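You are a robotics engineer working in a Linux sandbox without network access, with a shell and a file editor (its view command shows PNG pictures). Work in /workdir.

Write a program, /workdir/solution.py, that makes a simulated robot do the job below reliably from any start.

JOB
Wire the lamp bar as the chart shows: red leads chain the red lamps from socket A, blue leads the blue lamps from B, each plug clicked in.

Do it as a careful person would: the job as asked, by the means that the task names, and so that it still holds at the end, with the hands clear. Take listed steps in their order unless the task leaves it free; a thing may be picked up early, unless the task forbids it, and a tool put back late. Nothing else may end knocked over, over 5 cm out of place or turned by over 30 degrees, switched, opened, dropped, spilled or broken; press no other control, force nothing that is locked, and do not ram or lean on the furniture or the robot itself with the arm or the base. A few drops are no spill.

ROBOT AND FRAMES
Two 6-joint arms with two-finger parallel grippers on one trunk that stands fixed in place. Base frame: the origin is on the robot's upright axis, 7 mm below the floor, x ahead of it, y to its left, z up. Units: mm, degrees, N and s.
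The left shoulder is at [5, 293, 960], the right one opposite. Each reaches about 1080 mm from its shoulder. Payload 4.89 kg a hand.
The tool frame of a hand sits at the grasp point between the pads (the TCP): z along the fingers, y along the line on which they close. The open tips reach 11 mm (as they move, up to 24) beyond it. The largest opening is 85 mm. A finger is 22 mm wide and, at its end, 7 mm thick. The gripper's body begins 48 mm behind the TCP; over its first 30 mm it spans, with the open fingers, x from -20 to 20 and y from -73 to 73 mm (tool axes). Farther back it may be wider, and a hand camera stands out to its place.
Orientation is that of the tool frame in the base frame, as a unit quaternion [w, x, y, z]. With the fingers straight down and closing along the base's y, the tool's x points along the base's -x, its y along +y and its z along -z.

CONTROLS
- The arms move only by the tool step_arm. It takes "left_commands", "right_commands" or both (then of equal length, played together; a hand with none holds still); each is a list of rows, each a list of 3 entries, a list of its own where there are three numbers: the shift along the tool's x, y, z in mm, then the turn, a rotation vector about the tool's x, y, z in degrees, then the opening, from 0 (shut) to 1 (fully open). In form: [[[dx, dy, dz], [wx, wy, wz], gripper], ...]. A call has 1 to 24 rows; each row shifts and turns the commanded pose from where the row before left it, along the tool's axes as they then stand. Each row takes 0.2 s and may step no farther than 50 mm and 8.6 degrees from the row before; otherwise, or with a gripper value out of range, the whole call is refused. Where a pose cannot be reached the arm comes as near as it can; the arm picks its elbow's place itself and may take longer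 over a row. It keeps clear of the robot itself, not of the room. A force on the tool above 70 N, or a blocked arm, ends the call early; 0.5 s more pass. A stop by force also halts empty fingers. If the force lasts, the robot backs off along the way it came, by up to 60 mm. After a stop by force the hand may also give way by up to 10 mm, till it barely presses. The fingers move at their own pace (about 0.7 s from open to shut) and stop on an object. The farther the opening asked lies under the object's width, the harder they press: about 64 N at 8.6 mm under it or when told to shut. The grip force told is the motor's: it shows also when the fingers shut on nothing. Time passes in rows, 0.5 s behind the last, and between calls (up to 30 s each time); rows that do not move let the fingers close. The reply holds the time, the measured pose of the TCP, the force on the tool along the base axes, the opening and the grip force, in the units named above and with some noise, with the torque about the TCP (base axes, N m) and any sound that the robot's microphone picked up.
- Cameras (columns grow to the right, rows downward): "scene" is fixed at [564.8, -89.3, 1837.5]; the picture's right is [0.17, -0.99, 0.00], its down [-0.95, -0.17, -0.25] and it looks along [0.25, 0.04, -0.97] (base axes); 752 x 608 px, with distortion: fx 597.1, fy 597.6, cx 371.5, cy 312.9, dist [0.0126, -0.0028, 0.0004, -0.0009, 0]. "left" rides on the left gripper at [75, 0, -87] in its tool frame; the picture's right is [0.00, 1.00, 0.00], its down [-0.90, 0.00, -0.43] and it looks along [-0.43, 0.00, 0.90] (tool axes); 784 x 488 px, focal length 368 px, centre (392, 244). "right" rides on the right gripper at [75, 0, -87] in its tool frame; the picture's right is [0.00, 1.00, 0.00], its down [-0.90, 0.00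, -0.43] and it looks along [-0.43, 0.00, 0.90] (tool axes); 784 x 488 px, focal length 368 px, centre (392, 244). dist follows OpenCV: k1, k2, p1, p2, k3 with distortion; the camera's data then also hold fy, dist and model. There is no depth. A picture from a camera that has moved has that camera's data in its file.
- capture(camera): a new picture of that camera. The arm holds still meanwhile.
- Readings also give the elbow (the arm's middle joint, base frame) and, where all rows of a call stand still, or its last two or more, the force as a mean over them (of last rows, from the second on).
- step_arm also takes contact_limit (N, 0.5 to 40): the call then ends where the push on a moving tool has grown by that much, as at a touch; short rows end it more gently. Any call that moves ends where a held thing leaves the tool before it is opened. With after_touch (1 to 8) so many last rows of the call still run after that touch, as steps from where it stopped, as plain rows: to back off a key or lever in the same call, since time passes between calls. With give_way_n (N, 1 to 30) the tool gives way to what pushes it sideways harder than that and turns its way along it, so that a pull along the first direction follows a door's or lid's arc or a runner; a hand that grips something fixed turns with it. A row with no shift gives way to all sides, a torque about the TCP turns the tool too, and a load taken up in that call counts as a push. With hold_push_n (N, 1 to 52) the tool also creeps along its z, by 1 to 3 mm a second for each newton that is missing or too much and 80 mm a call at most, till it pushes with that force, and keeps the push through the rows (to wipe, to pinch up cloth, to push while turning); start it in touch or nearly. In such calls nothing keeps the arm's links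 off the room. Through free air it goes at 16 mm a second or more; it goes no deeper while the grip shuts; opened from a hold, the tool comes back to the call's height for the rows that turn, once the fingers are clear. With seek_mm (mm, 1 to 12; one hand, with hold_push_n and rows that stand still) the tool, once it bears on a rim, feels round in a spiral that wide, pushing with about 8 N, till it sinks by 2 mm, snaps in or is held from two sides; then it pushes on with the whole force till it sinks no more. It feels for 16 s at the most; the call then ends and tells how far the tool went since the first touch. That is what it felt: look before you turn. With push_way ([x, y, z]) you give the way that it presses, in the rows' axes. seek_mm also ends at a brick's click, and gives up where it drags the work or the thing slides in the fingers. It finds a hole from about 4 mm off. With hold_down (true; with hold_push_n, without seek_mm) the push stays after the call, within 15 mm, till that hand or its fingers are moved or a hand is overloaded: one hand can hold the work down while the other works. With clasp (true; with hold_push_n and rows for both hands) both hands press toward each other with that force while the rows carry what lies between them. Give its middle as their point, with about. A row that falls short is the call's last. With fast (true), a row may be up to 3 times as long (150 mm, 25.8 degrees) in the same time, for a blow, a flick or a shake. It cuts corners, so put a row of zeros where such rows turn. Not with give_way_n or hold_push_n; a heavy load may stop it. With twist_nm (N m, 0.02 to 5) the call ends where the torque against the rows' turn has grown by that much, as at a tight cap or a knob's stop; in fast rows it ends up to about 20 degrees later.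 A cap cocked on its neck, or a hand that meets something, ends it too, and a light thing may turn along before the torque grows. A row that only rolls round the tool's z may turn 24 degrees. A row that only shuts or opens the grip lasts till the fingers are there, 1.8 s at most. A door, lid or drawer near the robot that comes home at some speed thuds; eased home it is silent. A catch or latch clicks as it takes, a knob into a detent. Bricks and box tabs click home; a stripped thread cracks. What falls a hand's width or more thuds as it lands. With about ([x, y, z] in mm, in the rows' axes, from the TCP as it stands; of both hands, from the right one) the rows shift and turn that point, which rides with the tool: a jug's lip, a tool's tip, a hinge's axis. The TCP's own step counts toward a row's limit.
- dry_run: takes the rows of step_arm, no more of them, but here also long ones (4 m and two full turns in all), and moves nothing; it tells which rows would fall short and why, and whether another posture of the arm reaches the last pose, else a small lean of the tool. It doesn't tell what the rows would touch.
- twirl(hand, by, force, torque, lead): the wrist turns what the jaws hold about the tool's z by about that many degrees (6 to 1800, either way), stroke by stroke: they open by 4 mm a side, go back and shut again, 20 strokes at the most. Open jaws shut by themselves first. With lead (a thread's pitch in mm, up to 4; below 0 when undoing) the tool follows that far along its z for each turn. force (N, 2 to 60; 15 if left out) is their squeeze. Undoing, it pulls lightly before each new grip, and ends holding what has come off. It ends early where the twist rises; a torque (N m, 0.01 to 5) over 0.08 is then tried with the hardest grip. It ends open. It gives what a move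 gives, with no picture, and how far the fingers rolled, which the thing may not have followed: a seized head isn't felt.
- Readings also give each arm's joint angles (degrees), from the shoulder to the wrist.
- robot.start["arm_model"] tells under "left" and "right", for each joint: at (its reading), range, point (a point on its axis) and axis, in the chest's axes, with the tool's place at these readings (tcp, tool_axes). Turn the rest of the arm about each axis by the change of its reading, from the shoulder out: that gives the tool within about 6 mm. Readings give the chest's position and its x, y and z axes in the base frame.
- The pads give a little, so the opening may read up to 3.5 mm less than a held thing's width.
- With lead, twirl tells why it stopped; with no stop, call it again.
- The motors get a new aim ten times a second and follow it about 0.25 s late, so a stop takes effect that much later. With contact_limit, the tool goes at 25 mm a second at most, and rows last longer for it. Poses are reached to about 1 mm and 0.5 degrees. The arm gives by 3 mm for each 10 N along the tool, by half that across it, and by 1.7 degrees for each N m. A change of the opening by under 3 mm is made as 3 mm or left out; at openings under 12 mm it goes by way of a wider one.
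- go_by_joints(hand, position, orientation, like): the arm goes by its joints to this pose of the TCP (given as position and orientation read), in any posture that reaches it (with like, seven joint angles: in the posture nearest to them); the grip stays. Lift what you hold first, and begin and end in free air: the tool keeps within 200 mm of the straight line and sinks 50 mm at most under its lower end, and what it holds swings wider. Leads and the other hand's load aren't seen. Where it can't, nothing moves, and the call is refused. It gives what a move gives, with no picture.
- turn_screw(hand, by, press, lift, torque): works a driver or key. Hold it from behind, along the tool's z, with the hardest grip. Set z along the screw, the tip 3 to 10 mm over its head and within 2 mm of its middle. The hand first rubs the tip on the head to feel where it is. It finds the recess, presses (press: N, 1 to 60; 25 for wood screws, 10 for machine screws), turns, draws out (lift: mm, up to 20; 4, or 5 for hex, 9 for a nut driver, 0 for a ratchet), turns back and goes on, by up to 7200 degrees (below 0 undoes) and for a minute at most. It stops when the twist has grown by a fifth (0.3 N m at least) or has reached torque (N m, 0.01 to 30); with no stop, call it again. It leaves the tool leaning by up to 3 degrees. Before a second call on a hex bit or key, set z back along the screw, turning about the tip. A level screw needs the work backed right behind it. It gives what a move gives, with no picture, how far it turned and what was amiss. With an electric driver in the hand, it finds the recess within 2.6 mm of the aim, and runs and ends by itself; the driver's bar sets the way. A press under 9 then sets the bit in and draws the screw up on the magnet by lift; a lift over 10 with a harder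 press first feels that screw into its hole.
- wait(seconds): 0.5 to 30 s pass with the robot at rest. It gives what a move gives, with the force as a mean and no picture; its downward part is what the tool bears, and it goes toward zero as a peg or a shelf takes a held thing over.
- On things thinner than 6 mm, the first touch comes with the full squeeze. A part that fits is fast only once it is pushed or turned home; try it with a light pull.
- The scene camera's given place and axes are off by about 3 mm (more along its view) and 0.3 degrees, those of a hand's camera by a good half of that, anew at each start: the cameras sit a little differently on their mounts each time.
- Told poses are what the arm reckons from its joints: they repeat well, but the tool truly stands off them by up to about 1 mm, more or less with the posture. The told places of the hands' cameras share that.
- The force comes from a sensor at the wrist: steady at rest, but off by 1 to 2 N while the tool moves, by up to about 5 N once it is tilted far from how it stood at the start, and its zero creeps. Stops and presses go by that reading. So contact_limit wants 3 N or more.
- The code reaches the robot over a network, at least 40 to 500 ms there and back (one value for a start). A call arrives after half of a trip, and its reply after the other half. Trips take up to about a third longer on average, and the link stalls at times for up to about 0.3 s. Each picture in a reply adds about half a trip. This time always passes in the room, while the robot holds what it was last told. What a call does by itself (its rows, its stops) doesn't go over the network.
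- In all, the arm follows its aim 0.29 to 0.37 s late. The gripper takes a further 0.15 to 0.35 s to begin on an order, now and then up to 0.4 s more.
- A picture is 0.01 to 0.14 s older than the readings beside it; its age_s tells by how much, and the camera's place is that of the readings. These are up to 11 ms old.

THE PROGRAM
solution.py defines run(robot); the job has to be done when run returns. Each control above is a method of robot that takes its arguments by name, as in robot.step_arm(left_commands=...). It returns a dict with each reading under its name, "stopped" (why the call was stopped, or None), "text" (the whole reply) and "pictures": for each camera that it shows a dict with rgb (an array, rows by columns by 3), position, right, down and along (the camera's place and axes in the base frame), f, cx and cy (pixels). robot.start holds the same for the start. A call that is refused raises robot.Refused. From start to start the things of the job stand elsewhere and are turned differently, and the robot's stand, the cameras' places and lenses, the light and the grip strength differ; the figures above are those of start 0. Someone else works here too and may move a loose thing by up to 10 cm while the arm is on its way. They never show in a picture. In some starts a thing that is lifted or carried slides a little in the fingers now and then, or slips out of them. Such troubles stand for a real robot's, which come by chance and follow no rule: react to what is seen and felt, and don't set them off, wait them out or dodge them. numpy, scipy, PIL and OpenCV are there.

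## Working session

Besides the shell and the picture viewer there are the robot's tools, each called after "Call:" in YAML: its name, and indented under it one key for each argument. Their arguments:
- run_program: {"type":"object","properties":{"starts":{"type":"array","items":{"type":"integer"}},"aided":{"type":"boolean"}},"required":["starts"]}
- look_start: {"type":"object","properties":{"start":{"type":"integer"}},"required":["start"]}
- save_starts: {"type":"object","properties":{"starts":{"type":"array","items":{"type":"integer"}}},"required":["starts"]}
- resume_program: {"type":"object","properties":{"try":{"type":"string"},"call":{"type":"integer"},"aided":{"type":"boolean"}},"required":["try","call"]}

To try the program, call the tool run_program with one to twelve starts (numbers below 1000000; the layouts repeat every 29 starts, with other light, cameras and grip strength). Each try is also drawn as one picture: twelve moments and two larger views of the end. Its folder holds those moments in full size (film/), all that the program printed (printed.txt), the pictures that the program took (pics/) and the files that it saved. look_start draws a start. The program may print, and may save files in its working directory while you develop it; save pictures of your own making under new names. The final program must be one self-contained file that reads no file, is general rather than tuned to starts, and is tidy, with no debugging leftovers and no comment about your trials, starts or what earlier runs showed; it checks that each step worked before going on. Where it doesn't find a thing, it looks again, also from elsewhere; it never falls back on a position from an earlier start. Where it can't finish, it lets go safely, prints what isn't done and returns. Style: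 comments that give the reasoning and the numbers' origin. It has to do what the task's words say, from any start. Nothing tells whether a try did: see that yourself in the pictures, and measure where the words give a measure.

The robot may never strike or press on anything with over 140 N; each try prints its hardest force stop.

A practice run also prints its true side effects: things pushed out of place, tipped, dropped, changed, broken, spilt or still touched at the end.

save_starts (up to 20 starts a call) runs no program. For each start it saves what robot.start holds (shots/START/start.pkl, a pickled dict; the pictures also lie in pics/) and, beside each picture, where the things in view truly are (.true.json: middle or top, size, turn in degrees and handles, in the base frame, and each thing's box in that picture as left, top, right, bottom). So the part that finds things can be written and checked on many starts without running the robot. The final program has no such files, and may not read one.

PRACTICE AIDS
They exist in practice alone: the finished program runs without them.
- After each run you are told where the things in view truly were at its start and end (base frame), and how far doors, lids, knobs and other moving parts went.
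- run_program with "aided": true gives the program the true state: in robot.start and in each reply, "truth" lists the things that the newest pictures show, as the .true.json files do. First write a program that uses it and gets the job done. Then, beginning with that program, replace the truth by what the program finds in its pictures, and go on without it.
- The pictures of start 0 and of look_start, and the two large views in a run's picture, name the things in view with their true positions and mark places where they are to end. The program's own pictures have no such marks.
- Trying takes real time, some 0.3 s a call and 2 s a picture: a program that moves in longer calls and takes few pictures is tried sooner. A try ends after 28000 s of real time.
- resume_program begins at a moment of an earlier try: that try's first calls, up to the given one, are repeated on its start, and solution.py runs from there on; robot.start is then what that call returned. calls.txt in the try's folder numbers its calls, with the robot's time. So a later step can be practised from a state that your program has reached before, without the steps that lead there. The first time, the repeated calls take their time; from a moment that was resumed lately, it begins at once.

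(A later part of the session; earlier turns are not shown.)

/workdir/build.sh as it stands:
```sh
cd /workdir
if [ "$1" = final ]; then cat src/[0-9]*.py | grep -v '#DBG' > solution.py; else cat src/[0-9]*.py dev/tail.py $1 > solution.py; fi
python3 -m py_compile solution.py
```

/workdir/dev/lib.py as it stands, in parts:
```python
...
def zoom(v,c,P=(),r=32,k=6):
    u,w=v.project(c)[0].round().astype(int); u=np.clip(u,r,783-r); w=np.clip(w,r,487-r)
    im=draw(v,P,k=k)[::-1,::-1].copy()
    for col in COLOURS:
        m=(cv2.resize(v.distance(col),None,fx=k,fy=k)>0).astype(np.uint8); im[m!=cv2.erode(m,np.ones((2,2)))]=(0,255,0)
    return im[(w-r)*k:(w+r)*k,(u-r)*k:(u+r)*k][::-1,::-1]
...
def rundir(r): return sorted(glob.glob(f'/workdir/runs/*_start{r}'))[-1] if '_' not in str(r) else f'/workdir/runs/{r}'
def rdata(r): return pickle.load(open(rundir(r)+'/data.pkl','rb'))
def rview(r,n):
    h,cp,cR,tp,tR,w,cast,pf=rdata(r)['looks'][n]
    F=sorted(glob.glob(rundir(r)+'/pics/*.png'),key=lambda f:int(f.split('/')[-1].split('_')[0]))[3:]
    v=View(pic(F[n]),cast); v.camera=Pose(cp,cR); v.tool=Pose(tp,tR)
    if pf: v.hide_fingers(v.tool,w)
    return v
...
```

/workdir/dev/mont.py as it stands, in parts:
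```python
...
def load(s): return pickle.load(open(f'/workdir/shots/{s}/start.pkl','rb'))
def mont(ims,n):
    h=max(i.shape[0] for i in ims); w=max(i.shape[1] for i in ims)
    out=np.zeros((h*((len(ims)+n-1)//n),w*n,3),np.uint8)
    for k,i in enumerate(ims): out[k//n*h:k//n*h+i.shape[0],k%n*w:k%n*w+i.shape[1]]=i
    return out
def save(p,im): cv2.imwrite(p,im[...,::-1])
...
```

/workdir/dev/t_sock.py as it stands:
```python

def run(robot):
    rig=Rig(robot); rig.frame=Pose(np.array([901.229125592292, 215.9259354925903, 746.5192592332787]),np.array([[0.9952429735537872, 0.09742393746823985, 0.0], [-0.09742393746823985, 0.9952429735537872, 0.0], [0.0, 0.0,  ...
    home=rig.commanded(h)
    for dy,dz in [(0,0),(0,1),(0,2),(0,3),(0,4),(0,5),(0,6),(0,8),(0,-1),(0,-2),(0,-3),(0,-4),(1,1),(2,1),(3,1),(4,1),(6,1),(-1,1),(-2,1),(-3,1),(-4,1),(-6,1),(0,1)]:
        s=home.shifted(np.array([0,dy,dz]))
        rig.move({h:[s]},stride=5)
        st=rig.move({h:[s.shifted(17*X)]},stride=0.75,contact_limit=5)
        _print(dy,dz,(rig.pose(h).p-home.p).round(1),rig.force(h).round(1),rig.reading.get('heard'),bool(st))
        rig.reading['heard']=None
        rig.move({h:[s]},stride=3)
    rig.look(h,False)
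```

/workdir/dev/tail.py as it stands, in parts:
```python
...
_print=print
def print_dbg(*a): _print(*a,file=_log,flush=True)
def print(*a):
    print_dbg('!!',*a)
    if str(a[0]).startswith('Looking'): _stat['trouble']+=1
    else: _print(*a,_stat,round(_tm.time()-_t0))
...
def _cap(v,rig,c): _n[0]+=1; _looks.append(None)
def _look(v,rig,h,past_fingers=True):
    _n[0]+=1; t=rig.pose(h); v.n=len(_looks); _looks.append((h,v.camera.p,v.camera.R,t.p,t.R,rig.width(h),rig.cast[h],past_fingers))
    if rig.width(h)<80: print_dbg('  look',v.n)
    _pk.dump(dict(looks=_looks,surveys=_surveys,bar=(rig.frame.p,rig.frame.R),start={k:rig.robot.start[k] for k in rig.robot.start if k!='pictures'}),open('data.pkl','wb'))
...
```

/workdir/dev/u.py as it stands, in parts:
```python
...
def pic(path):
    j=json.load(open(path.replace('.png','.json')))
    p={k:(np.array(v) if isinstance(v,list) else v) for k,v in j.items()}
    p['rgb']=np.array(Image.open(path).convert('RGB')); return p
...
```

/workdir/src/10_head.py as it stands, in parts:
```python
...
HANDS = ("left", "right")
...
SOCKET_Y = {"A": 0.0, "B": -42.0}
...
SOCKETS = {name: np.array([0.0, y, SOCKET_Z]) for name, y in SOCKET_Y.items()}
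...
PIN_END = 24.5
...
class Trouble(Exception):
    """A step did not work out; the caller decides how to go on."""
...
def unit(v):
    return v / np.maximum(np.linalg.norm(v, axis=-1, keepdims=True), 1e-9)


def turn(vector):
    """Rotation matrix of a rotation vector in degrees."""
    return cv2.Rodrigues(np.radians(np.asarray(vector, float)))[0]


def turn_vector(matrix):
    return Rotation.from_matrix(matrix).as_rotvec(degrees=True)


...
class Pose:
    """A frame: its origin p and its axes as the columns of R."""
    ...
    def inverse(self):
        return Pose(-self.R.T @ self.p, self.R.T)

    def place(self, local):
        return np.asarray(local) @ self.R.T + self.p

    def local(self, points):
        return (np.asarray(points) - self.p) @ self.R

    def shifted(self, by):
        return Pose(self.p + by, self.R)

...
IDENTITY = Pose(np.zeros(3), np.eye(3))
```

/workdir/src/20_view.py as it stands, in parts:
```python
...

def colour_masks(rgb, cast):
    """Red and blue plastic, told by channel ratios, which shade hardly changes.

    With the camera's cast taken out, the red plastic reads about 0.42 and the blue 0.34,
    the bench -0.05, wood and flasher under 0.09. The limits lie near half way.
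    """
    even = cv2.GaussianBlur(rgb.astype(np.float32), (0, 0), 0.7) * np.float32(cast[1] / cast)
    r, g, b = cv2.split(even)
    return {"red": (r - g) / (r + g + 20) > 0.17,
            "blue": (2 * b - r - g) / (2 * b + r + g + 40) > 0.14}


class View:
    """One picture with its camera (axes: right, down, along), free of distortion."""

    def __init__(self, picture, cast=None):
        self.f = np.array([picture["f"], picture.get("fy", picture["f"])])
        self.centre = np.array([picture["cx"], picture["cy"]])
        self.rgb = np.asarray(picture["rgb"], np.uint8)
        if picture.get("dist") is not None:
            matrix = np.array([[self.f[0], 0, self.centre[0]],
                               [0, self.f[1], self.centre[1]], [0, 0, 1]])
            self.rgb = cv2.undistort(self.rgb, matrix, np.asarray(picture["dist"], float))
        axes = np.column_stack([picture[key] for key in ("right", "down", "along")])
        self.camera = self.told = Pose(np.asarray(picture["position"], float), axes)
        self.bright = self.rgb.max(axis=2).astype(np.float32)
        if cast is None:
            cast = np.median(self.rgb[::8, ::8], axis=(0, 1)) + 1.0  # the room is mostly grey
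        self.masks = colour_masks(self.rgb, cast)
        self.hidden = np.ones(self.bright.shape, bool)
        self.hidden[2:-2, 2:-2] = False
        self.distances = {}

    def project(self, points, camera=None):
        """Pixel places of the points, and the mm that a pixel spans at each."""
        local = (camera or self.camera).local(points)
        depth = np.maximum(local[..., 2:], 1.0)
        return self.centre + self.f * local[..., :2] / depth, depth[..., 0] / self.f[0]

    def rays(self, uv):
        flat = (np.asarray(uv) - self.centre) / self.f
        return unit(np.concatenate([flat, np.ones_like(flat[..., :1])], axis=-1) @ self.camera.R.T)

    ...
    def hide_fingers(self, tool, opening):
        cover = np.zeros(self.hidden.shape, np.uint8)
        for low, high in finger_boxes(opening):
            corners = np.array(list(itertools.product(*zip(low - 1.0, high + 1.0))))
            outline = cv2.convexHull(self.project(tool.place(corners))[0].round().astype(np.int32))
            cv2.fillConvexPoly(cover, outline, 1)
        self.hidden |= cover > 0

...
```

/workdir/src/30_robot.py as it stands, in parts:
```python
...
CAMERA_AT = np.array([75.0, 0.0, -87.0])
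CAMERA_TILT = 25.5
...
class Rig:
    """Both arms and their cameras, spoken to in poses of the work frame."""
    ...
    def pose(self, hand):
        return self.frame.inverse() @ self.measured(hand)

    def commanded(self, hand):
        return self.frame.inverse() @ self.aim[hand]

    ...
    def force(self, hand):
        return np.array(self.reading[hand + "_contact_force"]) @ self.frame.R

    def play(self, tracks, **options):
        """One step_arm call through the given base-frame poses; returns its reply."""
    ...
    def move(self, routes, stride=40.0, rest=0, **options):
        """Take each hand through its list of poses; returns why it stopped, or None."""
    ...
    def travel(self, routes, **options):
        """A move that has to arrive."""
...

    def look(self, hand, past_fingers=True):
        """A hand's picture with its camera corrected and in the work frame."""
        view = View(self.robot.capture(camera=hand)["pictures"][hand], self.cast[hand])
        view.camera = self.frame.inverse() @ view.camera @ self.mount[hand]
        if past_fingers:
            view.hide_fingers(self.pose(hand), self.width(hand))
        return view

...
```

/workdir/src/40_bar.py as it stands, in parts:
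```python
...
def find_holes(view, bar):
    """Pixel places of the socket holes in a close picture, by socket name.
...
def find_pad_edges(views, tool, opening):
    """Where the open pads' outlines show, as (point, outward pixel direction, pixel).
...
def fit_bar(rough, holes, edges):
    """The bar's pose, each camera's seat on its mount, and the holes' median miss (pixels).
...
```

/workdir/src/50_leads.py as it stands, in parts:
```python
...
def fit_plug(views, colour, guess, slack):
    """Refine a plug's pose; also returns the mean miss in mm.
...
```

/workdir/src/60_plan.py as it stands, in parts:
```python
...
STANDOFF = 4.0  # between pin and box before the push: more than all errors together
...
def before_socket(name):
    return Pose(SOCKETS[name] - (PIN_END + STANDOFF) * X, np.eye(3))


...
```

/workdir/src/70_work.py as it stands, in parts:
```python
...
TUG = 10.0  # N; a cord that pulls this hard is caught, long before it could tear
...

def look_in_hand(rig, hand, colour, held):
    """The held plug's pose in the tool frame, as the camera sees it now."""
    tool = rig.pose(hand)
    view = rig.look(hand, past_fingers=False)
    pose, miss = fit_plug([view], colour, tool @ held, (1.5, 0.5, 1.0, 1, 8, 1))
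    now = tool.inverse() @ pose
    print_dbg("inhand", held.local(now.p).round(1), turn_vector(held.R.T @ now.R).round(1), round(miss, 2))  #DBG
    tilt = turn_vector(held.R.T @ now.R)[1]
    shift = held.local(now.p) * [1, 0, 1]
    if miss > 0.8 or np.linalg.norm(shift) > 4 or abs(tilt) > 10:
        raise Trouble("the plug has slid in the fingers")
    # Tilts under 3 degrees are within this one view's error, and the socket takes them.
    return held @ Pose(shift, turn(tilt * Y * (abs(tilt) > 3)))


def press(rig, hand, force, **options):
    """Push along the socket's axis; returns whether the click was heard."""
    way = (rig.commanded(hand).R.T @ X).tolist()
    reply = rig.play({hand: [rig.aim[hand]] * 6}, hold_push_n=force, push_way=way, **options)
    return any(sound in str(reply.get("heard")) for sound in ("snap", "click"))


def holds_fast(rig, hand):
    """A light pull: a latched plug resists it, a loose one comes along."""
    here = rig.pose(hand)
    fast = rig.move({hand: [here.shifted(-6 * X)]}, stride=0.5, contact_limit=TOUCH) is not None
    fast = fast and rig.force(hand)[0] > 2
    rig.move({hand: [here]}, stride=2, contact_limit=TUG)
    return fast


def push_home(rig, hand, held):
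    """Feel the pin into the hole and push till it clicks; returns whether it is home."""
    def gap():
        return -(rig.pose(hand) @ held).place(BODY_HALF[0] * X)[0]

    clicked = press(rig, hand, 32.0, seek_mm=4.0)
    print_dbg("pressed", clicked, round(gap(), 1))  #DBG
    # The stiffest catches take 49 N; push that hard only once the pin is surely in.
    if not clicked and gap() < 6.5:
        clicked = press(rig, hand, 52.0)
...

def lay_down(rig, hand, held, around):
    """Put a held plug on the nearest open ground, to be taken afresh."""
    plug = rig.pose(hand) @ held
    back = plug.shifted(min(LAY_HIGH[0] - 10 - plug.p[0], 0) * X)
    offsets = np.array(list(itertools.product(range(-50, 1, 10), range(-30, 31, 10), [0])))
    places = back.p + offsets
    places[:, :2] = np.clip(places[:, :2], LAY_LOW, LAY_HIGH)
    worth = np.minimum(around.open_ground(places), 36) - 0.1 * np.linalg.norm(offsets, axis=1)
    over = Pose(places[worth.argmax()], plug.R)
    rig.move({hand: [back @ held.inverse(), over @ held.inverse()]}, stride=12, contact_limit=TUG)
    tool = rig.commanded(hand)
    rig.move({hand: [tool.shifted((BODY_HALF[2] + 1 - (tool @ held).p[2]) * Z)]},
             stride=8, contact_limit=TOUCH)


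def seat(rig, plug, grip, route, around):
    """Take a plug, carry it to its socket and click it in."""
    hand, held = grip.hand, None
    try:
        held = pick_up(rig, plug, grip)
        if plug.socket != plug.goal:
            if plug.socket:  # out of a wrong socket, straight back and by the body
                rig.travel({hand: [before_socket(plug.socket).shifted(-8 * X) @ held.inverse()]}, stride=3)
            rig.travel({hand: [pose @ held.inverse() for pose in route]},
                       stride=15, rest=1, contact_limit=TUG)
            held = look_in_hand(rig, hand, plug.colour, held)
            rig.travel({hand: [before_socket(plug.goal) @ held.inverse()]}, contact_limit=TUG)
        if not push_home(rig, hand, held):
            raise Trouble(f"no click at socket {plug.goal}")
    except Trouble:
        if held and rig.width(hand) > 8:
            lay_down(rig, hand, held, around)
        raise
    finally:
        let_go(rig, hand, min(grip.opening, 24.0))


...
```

Call:
resume_program:
  try: "007_start0"
  call: 56

```text
start 0: the program ran to its end; ended at 195 s after 70 calls; force stops 0; side effects: red lead a is still touched; picture: runs/008_start0/film.png
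truly, at the start (base frame, mm): red plug lead middle [680.0, 164.0, 751.0]; red barrel plug middle [770.0, 127.0, 754.0], turned -129.0 degrees; red barrel plug middle [729.0, 102.0, 754.0], turned -111.0 degrees; red plug lead middle [727.0, -59.0, 752.0]; red barrel plug middle [809.0, -17.0, 754.0], turned -82.0 degrees; red barrel plug middle [816.0, -75.0, 754.0], turned -76.0 degrees; red plug lead middle [742.0, -308.0, 750.0]; red barrel plug middle [794.0, -237.0, 754.0], turned -69.0 degrees; red barrel plug middle [829.0, -284.0, 754.0], turned -37.0 degrees; blue plug lead middle [723.0, 127.0, 750.0]; blue barrel plug middle [808.0, 170.0, 754.0], turned -88.0 degrees; blue barrel plug middle [809.0, 89.0, 754.0], turned -100.0 degrees; blue plug lead middle [727.0, -119.0, 750.0]; blue barrel plug middle [816.0, -131.0, 754.0], turned -115.0 degrees; blue barrel plug middle [802.0, -159.0, 754.0], turned -99.0 degrees; blue plug lead middle [664.0, -474.0, 750.0]
truly, at the end (base frame, mm): red plug lead middle [765.0, 187.0, 762.0]; red barrel plug middle [871.0, 219.0, 784.0], turned -96.0 degrees; red barrel plug middle [791.0, 73.0, 754.0], turned -149.0 degrees; red plug lead middle [727.0, -59.0, 752.0]; red barrel plug middle [809.0, -17.0, 754.0], turned -82.0 degrees; red barrel plug middle [816.0, -75.0, 754.0], turned -76.0 degrees; red plug lead middle [742.0, -308.0, 750.0]; red barrel plug middle [794.0, -237.0, 754.0], turned -69.0 degrees; red barrel plug middle [829.0, -284.0, 754.0], turned -37.0 degrees; blue plug lead middle [768.0, 66.0, 761.0]; blue barrel plug middle [809.0, 181.0, 754.0], turned -38.0 degrees; blue barrel plug middle [866.0, 17.0, 783.0], turned -96.0 degrees; blue plug lead middle [727.0, -119.0, 750.0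]; blue barrel plug middle [816.0, -131.0, 754.0], turned -115.0 degrees; blue barrel plug middle [802.0, -159.0, 754.0], turned -99.0 degrees; blue plug lead middle [664.0, -474.0, 750.0]
0 0 [ 5.6 -0.4  0.1] [-0.6 -0.2 -0.1] None True
0 1 [5.9 0.2 0.9] [ 0.  -0.4 -0.6] None True
0 2 [ 6.9 -0.3  2.1] [ 2.  -0.7  0.2] None True
0 3 [ 5.1 -0.2  3.8] [-0.9  0.2 -0.6] None True
0 4 [4.7 0.4 5. ] [-0.6  0.   0. ] None True
0 5 [ 5.5 -0.5  3.6] [ 0.4  0.2 -0.1] None True
0 6 [5.  0.3 7.3] [-0.5  0.2  0.2] None True
0 8 [4.7 0.4 8.3] [-1.1  0.6  0.4] None True
0 -1 [ 4.8 -0.1 -0.9] [-0.6 -0.1  0. ] None True
0 -2 [ 4.8  0.2 -2.8] [-0.3  0.4  0.1] None True
0 -3 [ 4.7 -0.  -2. ] [-1.   1.   0.1] None True
0 -4 [ 4.8 -0.3 -3.8] [-0.7  0.1  0.3] None True
1 1 [5.6 0.9 1.3] [ 0.1 -1.3  0.6] None True
2 1 [4.9 2.  0.9] [-1.3  0.6  0. ] None True
3 1 [4.7 3.6 1.5] [-0.7  0.2  0.2] None True
4 1 [5.  3.7 1.3] [-0.3  0.8  0.1] None True
6 1 [5.  5.8 0.9] [-1.   0.   0.3] None True
-1 1 [ 7.  -0.8  1.5] [ 0.2 -0.1 -0.3] None True
-2 1 [ 6.3 -2.1  0.8] [-1.1  0.6  0.5] None True
-3 1 [ 5.9 -2.7  1.2] [0.2 1.4 0. ] None True
-4 1 [ 5.  -4.   0.8] [0.  1.  0.8] None True
-6 1 [ 4.9 -6.1  0.8] [-0.   0.1  0.1] None True
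0 1 [ 6.4 -0.2  1.8] [ 0.1 -0.5  0.7] None True
```

```bash
cd /workdir/dev && python3 - <<'E'
from lib import *
D=rdata('007_start0'); p,R=D['bar']
open('t_sock.py','w').write(f'''
def run(robot):
    rig=Rig(robot); rig.frame=Pose(np.array({p.tolist()}),np.array({R.tolist()})); h='left'; rig.opening[h]=0
    home=rig.commanded(h)
    for k,(dy,dz) in enumerate([(-1,1),(0,0),(-1,3),(-1,-1),(1,1),(-3,1),(-1,4),(-1,-2),(2,1),(-4,1),(-1,6),(-1,1)]):
        s=home.shifted(np.array([0,dy,dz]))
        rig.move({{h:[s]}},stride=5)
        out=[(rig.pose(h).p-home.p).round(1).tolist()]
        for F in (4,8,14,22,32,50):
            c=press(rig,h,F)
            out.append((F,(rig.pose(h).p-home.p).round(1).tolist(),rig.force(h).round().tolist()[1:],c))
            if c: break
        _print(dy,dz,*out)
        st=rig.move({{h:[rig.pose(h).shifted(-17*X)]}},stride=1)
        if st or k==0: _print(rig.reading['text'])
    rig.look(h,False)
''')
E
cd .. && sh build.sh dev/t_sock.py
```

```text
(no output)
```

Call:
resume_program:
  try: "007_start0"
  call: 56

```text
start 0: the program ran to its end; ended at 260 s after 86 calls; force stops 0; side effects: red lead a is still touched; picture: runs/009_start0/film.png
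truly, at the start (base frame, mm): red plug lead middle [680.0, 164.0, 751.0]; red barrel plug middle [770.0, 127.0, 754.0], turned -129.0 degrees; red barrel plug middle [729.0, 102.0, 754.0], turned -111.0 degrees; red plug lead middle [727.0, -59.0, 752.0]; red barrel plug middle [809.0, -17.0, 754.0], turned -82.0 degrees; red barrel plug middle [816.0, -75.0, 754.0], turned -76.0 degrees; red plug lead middle [742.0, -308.0, 750.0]; red barrel plug middle [794.0, -237.0, 754.0], turned -69.0 degrees; red barrel plug middle [829.0, -284.0, 754.0], turned -37.0 degrees; blue plug lead middle [723.0, 127.0, 750.0]; blue barrel plug middle [808.0, 170.0, 754.0], turned -88.0 degrees; blue barrel plug middle [809.0, 89.0, 754.0], turned -100.0 degrees; blue plug lead middle [727.0, -119.0, 750.0]; blue barrel plug middle [816.0, -131.0, 754.0], turned -115.0 degrees; blue barrel plug middle [802.0, -159.0, 754.0], turned -99.0 degrees; blue plug lead middle [664.0, -474.0, 750.0]
truly, at the end (base frame, mm): red plug lead middle [774.0, 189.0, 761.0]; red barrel plug middle [883.0, 216.0, 783.0], turned -96.0 degrees; red barrel plug middle [798.0, 79.0, 754.0], turned -145.0 degrees; red plug lead middle [727.0, -59.0, 752.0]; red barrel plug middle [809.0, -17.0, 754.0], turned -82.0 degrees; red barrel plug middle [816.0, -75.0, 754.0], turned -76.0 degrees; red plug lead middle [742.0, -308.0, 750.0]; red barrel plug middle [794.0, -237.0, 754.0], turned -69.0 degrees; red barrel plug middle [829.0, -284.0, 754.0], turned -37.0 degrees; blue plug lead middle [768.0, 66.0, 760.0]; blue barrel plug middle [809.0, 181.0, 754.0], turned -38.0 degrees; blue barrel plug middle [866.0, 17.0, 783.0], turned -96.0 degrees; blue plug lead middle [727.0, -119.0, 750.0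]; blue barrel plug middle [816.0, -131.0, 754.0], turned -115.0 degrees; blue barrel plug middle [802.0, -159.0, 754.0], turned -99.0 degrees; blue plug lead middle [664.0, -474.0, 750.0]
, False) (14, [6.8, -0.9, 1.1], [-1.0, 5.0], False) (22, [10.6, -0.9, 1.9], [-2.0, 6.0], False) (32, [14.5, -1.4, 1.8], [-1.0, 7.0], True)
-1 3 [-5.1, 0.3, 3.1] (4, [0.6, 1.0, 2.9], [1.0, 0.0], False) (8, [6.9, -0.3, 2.1], [-2.0, 1.0], False) (14, [9.7, -0.9, 2.3], [-2.0, 3.0], False) (22, [12.8, -1.1, 2.0], [-3.0, 2.0], False) (32, [14.4, -1.2, 2.3], [-2.0, 4.0], True)
-1 -1 [-4.4, 0.7, -0.9] (4, [0.8, 1.1, -1.2], [1.0, 1.0], False) (8, [5.2, 0.8, -1.5], [-0.0, -1.0], False) (14, [5.4, 0.7, -1.4], [1.0, 1.0], False) (22, [5.5, 0.7, -1.3], [2.0, 4.0], False) (32, [5.7, 0.8, -1.1], [1.0, 6.0], False) (50, [6.1, 0.4, -0.5], [4.0, 9.0], False)
1 1 [0.2, 0.5, 1.0] (4, [5.1, 0.8, 0.9], [1.0, 1.0], False) (8, [6.6, -0.1, 1.4], [-1.0, 3.0], False) (14, [9.0, -0.9, 1.9], [-4.0, 2.0], False) (22, [13.6, -1.1, 1.9], [-2.0, 4.0], True)
-3 1 [4.5, -1.5, 0.2] (4, [6.2, -1.4, 0.3], [1.0, 0.0], False) (8, [6.5, -1.5, 0.6], [1.0, 0.0], False) (14, [8.4, -1.3, 1.4], [1.0, 3.0], False) (22, [13.4, -1.2, 1.6], [2.0, 5.0], True)
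-1 4 [3.3, -1.4, 3.1] (4, [5.8, -0.8, 2.8], [0.0, -2.0], False) (8, [5.9, -0.9, 2.9], [1.0, -1.0], False) (14, [8.6, -1.1, 1.8], [1.0, -1.0], False) (22, [12.5, -1.1, 1.7], [-0.0, -1.0], False) (32, [14.3, -1.1, 1.8], [1.0, 1.0], True)
-1 -2 [-3.7, -1.1, 0.3] (4, [2.5, -0.6, 1.0], [0.0, 1.0], False) (8, [6.0, -1.1, 0.3], [2.0, 3.0], False) (14, [6.1, -1.1, 0.4], [2.0, 3.0], False) (22, [9.8, -1.6, 2.0], [1.0, 5.0], False) (32, [14.3, -1.4, 2.1], [2.0, 6.0], True)
2 1 [-4.6, 2.5, 1.3] (4, [1.4, 2.3, 1.3], [0.0, -0.0], False) (8, [5.5, 1.9, 0.5], [2.0, 1.0], False) (14, [5.6, 2.0, 0.6], [2.0, 3.0], False) (22, [5.7, 1.9, 0.9], [3.0, 4.0], False) (32, [5.9, 1.9, 1.0], [2.0, 5.0], False) (50, [6.1, 1.9, 1.6], [4.0, 9.0], False)
-4 1 [-0.5, -4.5, 1.4] (4, [5.0, -4.0, 1.2], [-0.0, -0.0], False) (8, [5.2, -4.0, 1.2], [1.0, 2.0], False) (14, [6.1, -3.1, 1.3], [5.0, 3.0], False) (22, [10.4, -1.8, 1.8], [7.0, 6.0], False) (32, [14.4, -1.6, 2.0], [8.0, 7.0], True)
-1 6 [-3.5, -3.4, 6.2] (4, [2.1, -4.1, 6.4], [1.0, -0.0], False) (8, [5.3, -3.8, 5.8], [1.0, 2.0], False) (14, [5.4, -3.8, 5.9], [0.0, 2.0], False) (22, [5.5, -4.0, 5.9], [2.0, 5.0], False) (32, [5.7, -4.0, 6.0], [1.0, 7.0], False) (50, [5.8, -4.1, 6.4], [3.0, 10.0], False)
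-1 1 [-0.2, -0.5, 0.6] (4, [5.5, -0.8, 0.7], [0.0, 1.0], False) (8, [6.6, -0.9, 0.6], [1.0, 3.0], False) (14, [6.7, -0.8, 0.8], [0.0, 4.0], False) (22, [11.9, -1.0, 1.8], [0.0, 5.0], False) (32, [14.5, -1.3, 1.9], [1.0, 7.0], True)
```

```bash
cd /workdir/dev && grep -B1 '^inhand' ../runs/007_start0/log.txt | grep -v '^--' | paste - - | cut -c1-100; python3 - <<'E'
from lib import *
import re
L=open(rundir('007_start0')+'/log.txt').read().split('\n')
N=[int(L[i-1].split()[1]) for i,l in enumerate(L) if l.startswith('inhand')]
ims=[]
for n in N[:3]+N[7:8]+N[10:]:
    v=rview('007_start0',n); ims.append(zoom(v,v.tool.place([0,0,20]),r=80,k=2))
save('/workdir/v/a.png',mont(ims,4))
E
```

```text
  look 17	inhand [ 1.8  0.3 -1.2] [0.2 1.2 0.5] 0.13
  look 27	inhand [ 0.8 -0.   0.8] [0.2 2.1 0.5] 0.08
  look 46	inhand [0.4 0.4 0.3] [0.1 1.8 0. ] 0.07
  look 56	inhand [ 1.4  0.3 -0. ] [ 0.1 -0.2  0.6] 0.06
  look 66	inhand [0.6 0.2 0.5] [-0.   1.2  0.2] 0.06
  look 85	inhand [ 0.  -0.7  0.3] [ 0.   1.7 -0.6] 0.05
  look 95	inhand [ 2.1 -0.5 -1.3] [ 0.   0.6 -0.1] 0.16
  look 105	inhand [ 0.9  0.3 -0.4] [0.4 0.7 0.8] 0.62
  look 115	inhand [ 0.8 -0.1 -0.5] [-0.   1.  -0.5] 0.07
  look 125	inhand [ 0.8 -0.7 -0.9] [ 0.2  1.  -0.5] 0.08
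  look 135	inhand [ 2.1 -0.4 -1.9] [-0.9  0.1 -0.4] 0.49
  look 145	inhand [-0.4  0.3  0.4] [1.  1.6 0.8] 0.81
  look 155	inhand [-0.3  0.4  0.1] [1.1 1.6 0.9] 0.68
```

View /workdir/v/a.png

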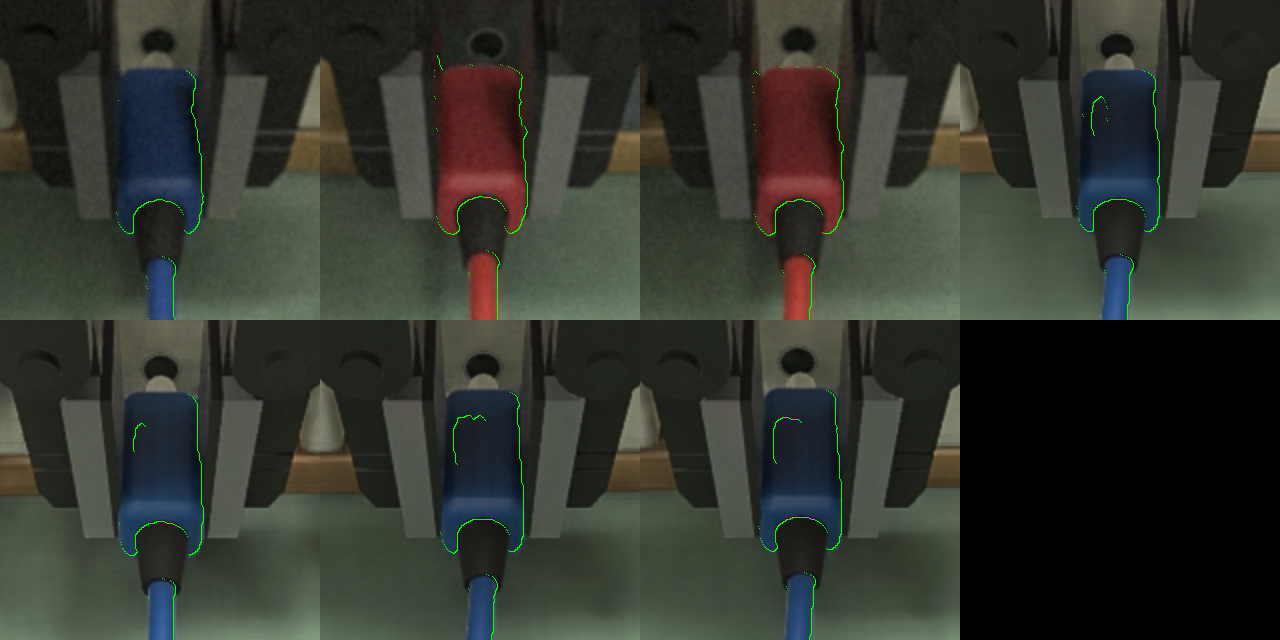

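```bash
cd /workdir/dev && python3 - <<'E'
from lib import *
for n in (17,27,46,105,145,115):
    v=rview('007_start0',n); cast=rdata('007_start0')['looks'][n][6]
    e=cv2.GaussianBlur(v.rgb.astype(np.float32),(0,0),0.7)*np.float32(cast[1]/cast); r,g,b=cv2.split(e)
    B=(2*b-r-g)/(2*b+r+g+40); R=(r-g)/(r+g+20)
    u,w=v.project(v.tool.place([-4,0,13]))[0].round().astype(int)
    I=B if B[w,u]>R[w,u] else R
    print(n,cast.round(2),v.rgb[w,u],(I[w,u-30:u+31:3]*100).round().astype(int).tolist())
# hole positions along the bar from the calibration views
res={k:[] for k in SOCKETS}
for s in (0,1,4,6,7,21,26,28):
    r=f'/workdir/runs/006_start{s}'; D=pickle.load(open(r+'/data.pkl','rb')); bar=Pose(*D['bar'])
    F=sorted(glob.glob(r+'/pics/*.png'))[-16:-8]
    for f in F:
        v=View(pic(f)); H=find_holes(v,bar); o={}
        for k,uv in H.items():
            c=bar.local(v.camera.p); d=v.rays(uv)@bar.R; p=c-d*c[0]/d[0]; o[k]=(p-SOCKETS[k])[1:]
        if len(o)>=5:
            m=np.median(list(o.values()),axis=0)
            for k in o: res[k].append(o[k]-m)
for k in sorted(res,key=lambda k:-SOCKET_Y[k]): print(k,len(res[k]),np.median(res[k],axis=0).round(2),np.std(res[k],axis=0).round(2))
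E
```

```text
17 [0.98 1.   0.94] [31 43 67] [-4, -3, 3, 5, 12, 20, 24, 26, 27, 30, 27, 27, 28, 27, 27, 30, 25, 12, -2, -5, -3]
27 [0.98 1.   0.94] [93 36 35] [-1, 4, 14, 17, 30, 33, 33, 35, 39, 38, 39, 41, 41, 39, 39, 45, 36, 21, 3, 2, 0]
46 [0.98 1.   0.94] [87 35 33] [0, 1, 8, 13, 21, 28, 31, 34, 37, 38, 37, 37, 39, 39, 38, 39, 42, 33, 13, 2, 0]
105 [0.96 1.   0.94] [26 33 43] [-4, -3, 2, 5, 20, 19, 18, 17, 18, 16, 17, 16, 13, 11, 13, 20, 8, 0, -3, -3, -1]
145 [0.96 1.   0.94] [29 33 42] [-4, -3, 1, 8, 22, 17, 17, 17, 17, 15, 14, 13, 11, 11, 14, 16, 4, -1, -4, -2, -3]
115 [0.96 1.   0.94] [67 33 33] [0, -1, 6, 16, 34, 37, 32, 32, 32, 31, 30, 28, 26, 26, 26, 32, 27, 12, 4, 0, 0]
A 32 [0.7  0.28] [1.78 0.59]
B 32 [0.15 0.17] [1.29 0.45]
1 IN 32 [0.47 0.06] [0.62 0.24]
1 OUT 32 [0. 0.] [0.33 0.13]
2 IN 40 [-0.42 -0.08] [1.33 0.37]
2 OUT 38 [-0.63 -0.15] [1.37 0.36]
3 IN 48 [-0.14 -0.11] [1.75 0.39]
3 OUT 40 [ 0.18 -0.  ] [1.37 0.39]
4 IN 37 [ 0.1 -0. ] [0.74 0.37]
4 OUT 32 [-0.1  0. ] [0.41 0.17]
5 IN 32 [-0.51  0.  ] [0.79 0.33]
6 IN 32 [-0.93 -0.04] [1.48 0.64]
```

```bash
cd /workdir/dev && python3 - <<'E'
from lib import *
res={k:[] for k in SOCKETS}
t=np.radians(CAMERA_TILT); C=Pose(CAMERA_AT,np.column_stack([[0,1,0],[-np.cos(t),0,-np.sin(t)],[-np.sin(t),0,np.cos(t)]]))
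for s in (0,1,4,6,7,21,26,28):
    r=f'/workdir/runs/006_start{s}'; D=pickle.load(open(r+'/data.pkl','rb')); bar=Pose(*D['bar'])
    F=sorted(glob.glob(r+'/pics/*.png'))[-16:-8]; views={h:[] for h in HANDS}
    for f in F:
        v=View(pic(f)); v.tool=v.camera@C.inverse(); v.hide_fingers(v.tool,85); views['left' if 'left' in f else 'right'].append(v)
    edges=[(h,views[h][-1],*e) for h in HANDS for e in find_pad_edges(views[h],views[h][-1].tool,85)]
    mount={h:IDENTITY for h in HANDS}
    for _ in range(2):
        holes=[]
        for h in HANDS:
            for v in views[h]:
                v.camera=v.told@mount[h]; holes+=[(h,v,*q) for q in find_holes(v,bar).items()]
        bar,mount,miss=fit_bar(bar,[q for q in holes if len(q[2])>1],edges)
    for h,v,k,uv in holes:
        v.camera=v.told@mount[h]
        c=bar.local(v.camera.p); d=v.rays(uv)@bar.R; p=c-d*c[0]/d[0]; res[k].append([*(p-SOCKETS[k])[1:],d[1]/d[0]])
for k in sorted(res,key=lambda k:-SOCKET_Y[k]): R=np.array(res[k]); print(k,len(R),np.median(R,axis=0)[:2].round(2),np.std(R,axis=0)[:2].round(2),np.polyfit(R[:,2],R[:,0],1).round(2))
E
```

```text
A 32 [-1.02 -0.05] [0.46 0.28] [-0.18 -0.9 ]
B 32 [-0.89 -0.02] [0.32 0.26] [-0.12 -0.86]
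1 IN 32 [ 0.16 -0.02] [0.18 0.24] [-0.05  0.16]
1 OUT 32 [ 0.16 -0.05] [0.14 0.23] [-0.    0.16]
2 IN 40 [ 0.15 -0.04] [0.25 0.24] [0.15 0.19]
2 OUT 35 [0.11 0.04] [0.19 0.26] [0.09 0.14]
3 IN 47 [0.05 0.04] [0.2  0.26] [0.01 0.02]
3 OUT 38 [-0.02  0.12] [0.22 0.29] [-0.06  0.01]
4 IN 39 [-0.15  0.07] [0.23 0.32] [-0.09 -0.12]
4 OUT 32 [-0.21  0.01] [0.15 0.29] [-0.09 -0.18]
5 IN 32 [-0.21  0.  ] [0.13 0.3 ] [-0.08 -0.2 ]
6 IN 32 [-0.11 -0.05] [0.16 0.35] [ 0.05 -0.04]
```

```bash
cd /workdir && cat > dev/ed.py <<'E'
def sub(p,old,new):
    p='/workdir/'+p; s=open(p).read(); assert s.count(old)==1,(p,old[:50],s.count(old)); open(p,'w').write(s.replace(old,new))
def span(p,a,b,new):
    p='/workdir/'+p; s=open(p).read(); i=s.index(a); j=s.index(b,i) if b else len(s); open(p,'w').write(s[:i]+new+s[j:])
E
cd dev && python3 - <<'E'
from ed import *
sub('src/10_head.py','-127.0','-126.0')
sub('src/20_view.py','def colour_masks(rgb, cast):','def colour_masks(rgb, cast, shaded=False):')
sub('src/20_view.py','''The limits lie near half way.
''','''The limits lie near half way. In the
    deep shade between the fingers the blue falls to 0.11, against -0.03 for the pads.
''')
sub('src/20_view.py','+ 40) > 0.14}','+ 40) > (0.07 if shaded else 0.14)}')
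sub('src/20_view.py','picture, cast=None):','picture, cast=None, shaded=False):')
sub('src/20_view.py','colour_masks(self.rgb, cast)','colour_masks(self.rgb, cast, shaded)')
sub('src/30_robot.py','def look(self, hand, past_fingers=True):','def look(self, hand, holding=False):')
sub('src/30_robot.py','self.cast[hand])','self.cast[hand], holding)')
sub('src/30_robot.py','if past_fingers:','if not holding:')
sub('dev/tail.py','def _look(v,rig,h,past_fingers=True):\n','def _look(v,rig,h,holding=False):\n    past_fingers=not holding\n')
span('src/70_work.py','def look_in_hand','def lay_down','''def look_in_hand(rig, hand, colour, held):
    """The held plug's pose in the tool frame, corrected if it has slid in the fingers."""
    tool = rig.pose(hand)
    view = rig.look(hand, holding=True)
    pose, miss = fit_plug([view], colour, tool @ held, (1.5, 0.5, 1.0, 1, 8, 1))
    slid = held.inverse() @ tool.inverse() @ pose
    print_dbg("inhand", slid.p.round(1), turn_vector(slid.R).round(1), round(miss, 2))  #DBG
    shift, tilt = slid.p * [1, 0, 1], turn_vector(slid.R)[1]
    if miss > 0.8 or np.linalg.norm(shift) > 6 or abs(tilt) > 10:
        raise Trouble("the plug has slid in the fingers")
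    # One view is off by up to 1.5 mm across its sight, 3.5 mm along it and 3 degrees.
    across = np.linalg.norm(np.cross(shift, unit(held.local(CAMERA_AT))))
    moved = across > 1.5 or np.linalg.norm(shift) > 3.5
    return held @ Pose(shift * moved, turn(tilt * Y * (abs(tilt) > 3)))


def press(rig, hand, force):
    """Push along the socket's axis; returns whether the click was heard."""
    way = (rig.commanded(hand).R.T @ X).tolist()
    reply = rig.play({hand: [rig.aim[hand]] * 6}, hold_push_n=force, push_way=way)
    return any(sound in str(reply.get("heard")) for sound in ("snap", "click"))


def draw_out(rig, hand, held):
    """Pull a plug straight back by its body till the pin is clear of the box."""
    tool = rig.pose(hand)
    depth = (tool @ held).place(PIN_END * X)[0]
    rig.travel({hand: [tool.shifted(-(depth + STANDOFF + 3) * X)]}, stride=2)


def push_home(rig, hand, held, name):
    """Push a held plug straight into a socket till its click is heard.

    The socket draws a pin to its axis from 2.8 mm off, and resists it more the deeper
    it goes. So aims 3 mm apart leave no gap; the height is the least sure, and varied first.
    """
    for aside, up in ((0, 0), (0, 3), (0, -3), (3, 1.5), (-3, 1.5), (3, -1.5), (-3, -1.5)):
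        aim = before_socket(name).shifted(aside * Y + up * Z) @ held.inverse()
        rig.travel({hand: [aim]}, stride=5, contact_limit=TUG)
        clicked = press(rig, hand, 8.0)
        touched = rig.pose(hand).p[0]
        for force in (20.0, 35.0, 52.0):  # the stiffest push fits take 49 N
            # On the box's face the pin gives by 0.6 mm at most: no harder push there.
            if clicked or (force > 35 and rig.pose(hand).p[0] - touched < 1.1):
                break
            clicked = press(rig, hand, force)
        print_dbg("pressed", name, clicked, force, "sunk", round(rig.pose(hand).p[0] - touched, 1), "off", (rig.pose(hand).p - aim.p).round(1))  #DBG
        if clicked:
            return
        draw_out(rig, hand, held)
    raise Trouble(f"no click at socket {name}")


''')
span('src/70_work.py','        if plug.socket != plug.goal:\n            if plug.socket:','    except Trouble:\n        if held','''        if plug.socket:  # the wrong one, or it never clicked there
            draw_out(rig, hand, held)
        rig.travel({hand: [pose @ held.inverse() for pose in route]},
                   stride=15, rest=1, contact_limit=TUG)
        held = look_in_hand(rig, hand, plug.colour, held)
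        push_home(rig, hand, held, plug.goal)
''')
E
cd .. && sh build.sh && cat > dev/L.sh <<'E'
# brief log: sh dev/L.sh RUN
grep -v '^      \.' /workdir/runs/$1/log.txt | grep -v '^  look' | grep -v '^    call.* w [0-9.]* *$' | grep -v '^    call.*snap *$' | sed 's/ flaw [0-9.]* L .* in None//; s/ strays \[\]//' | cut -c1-190
E
```

```text
(no output)
```

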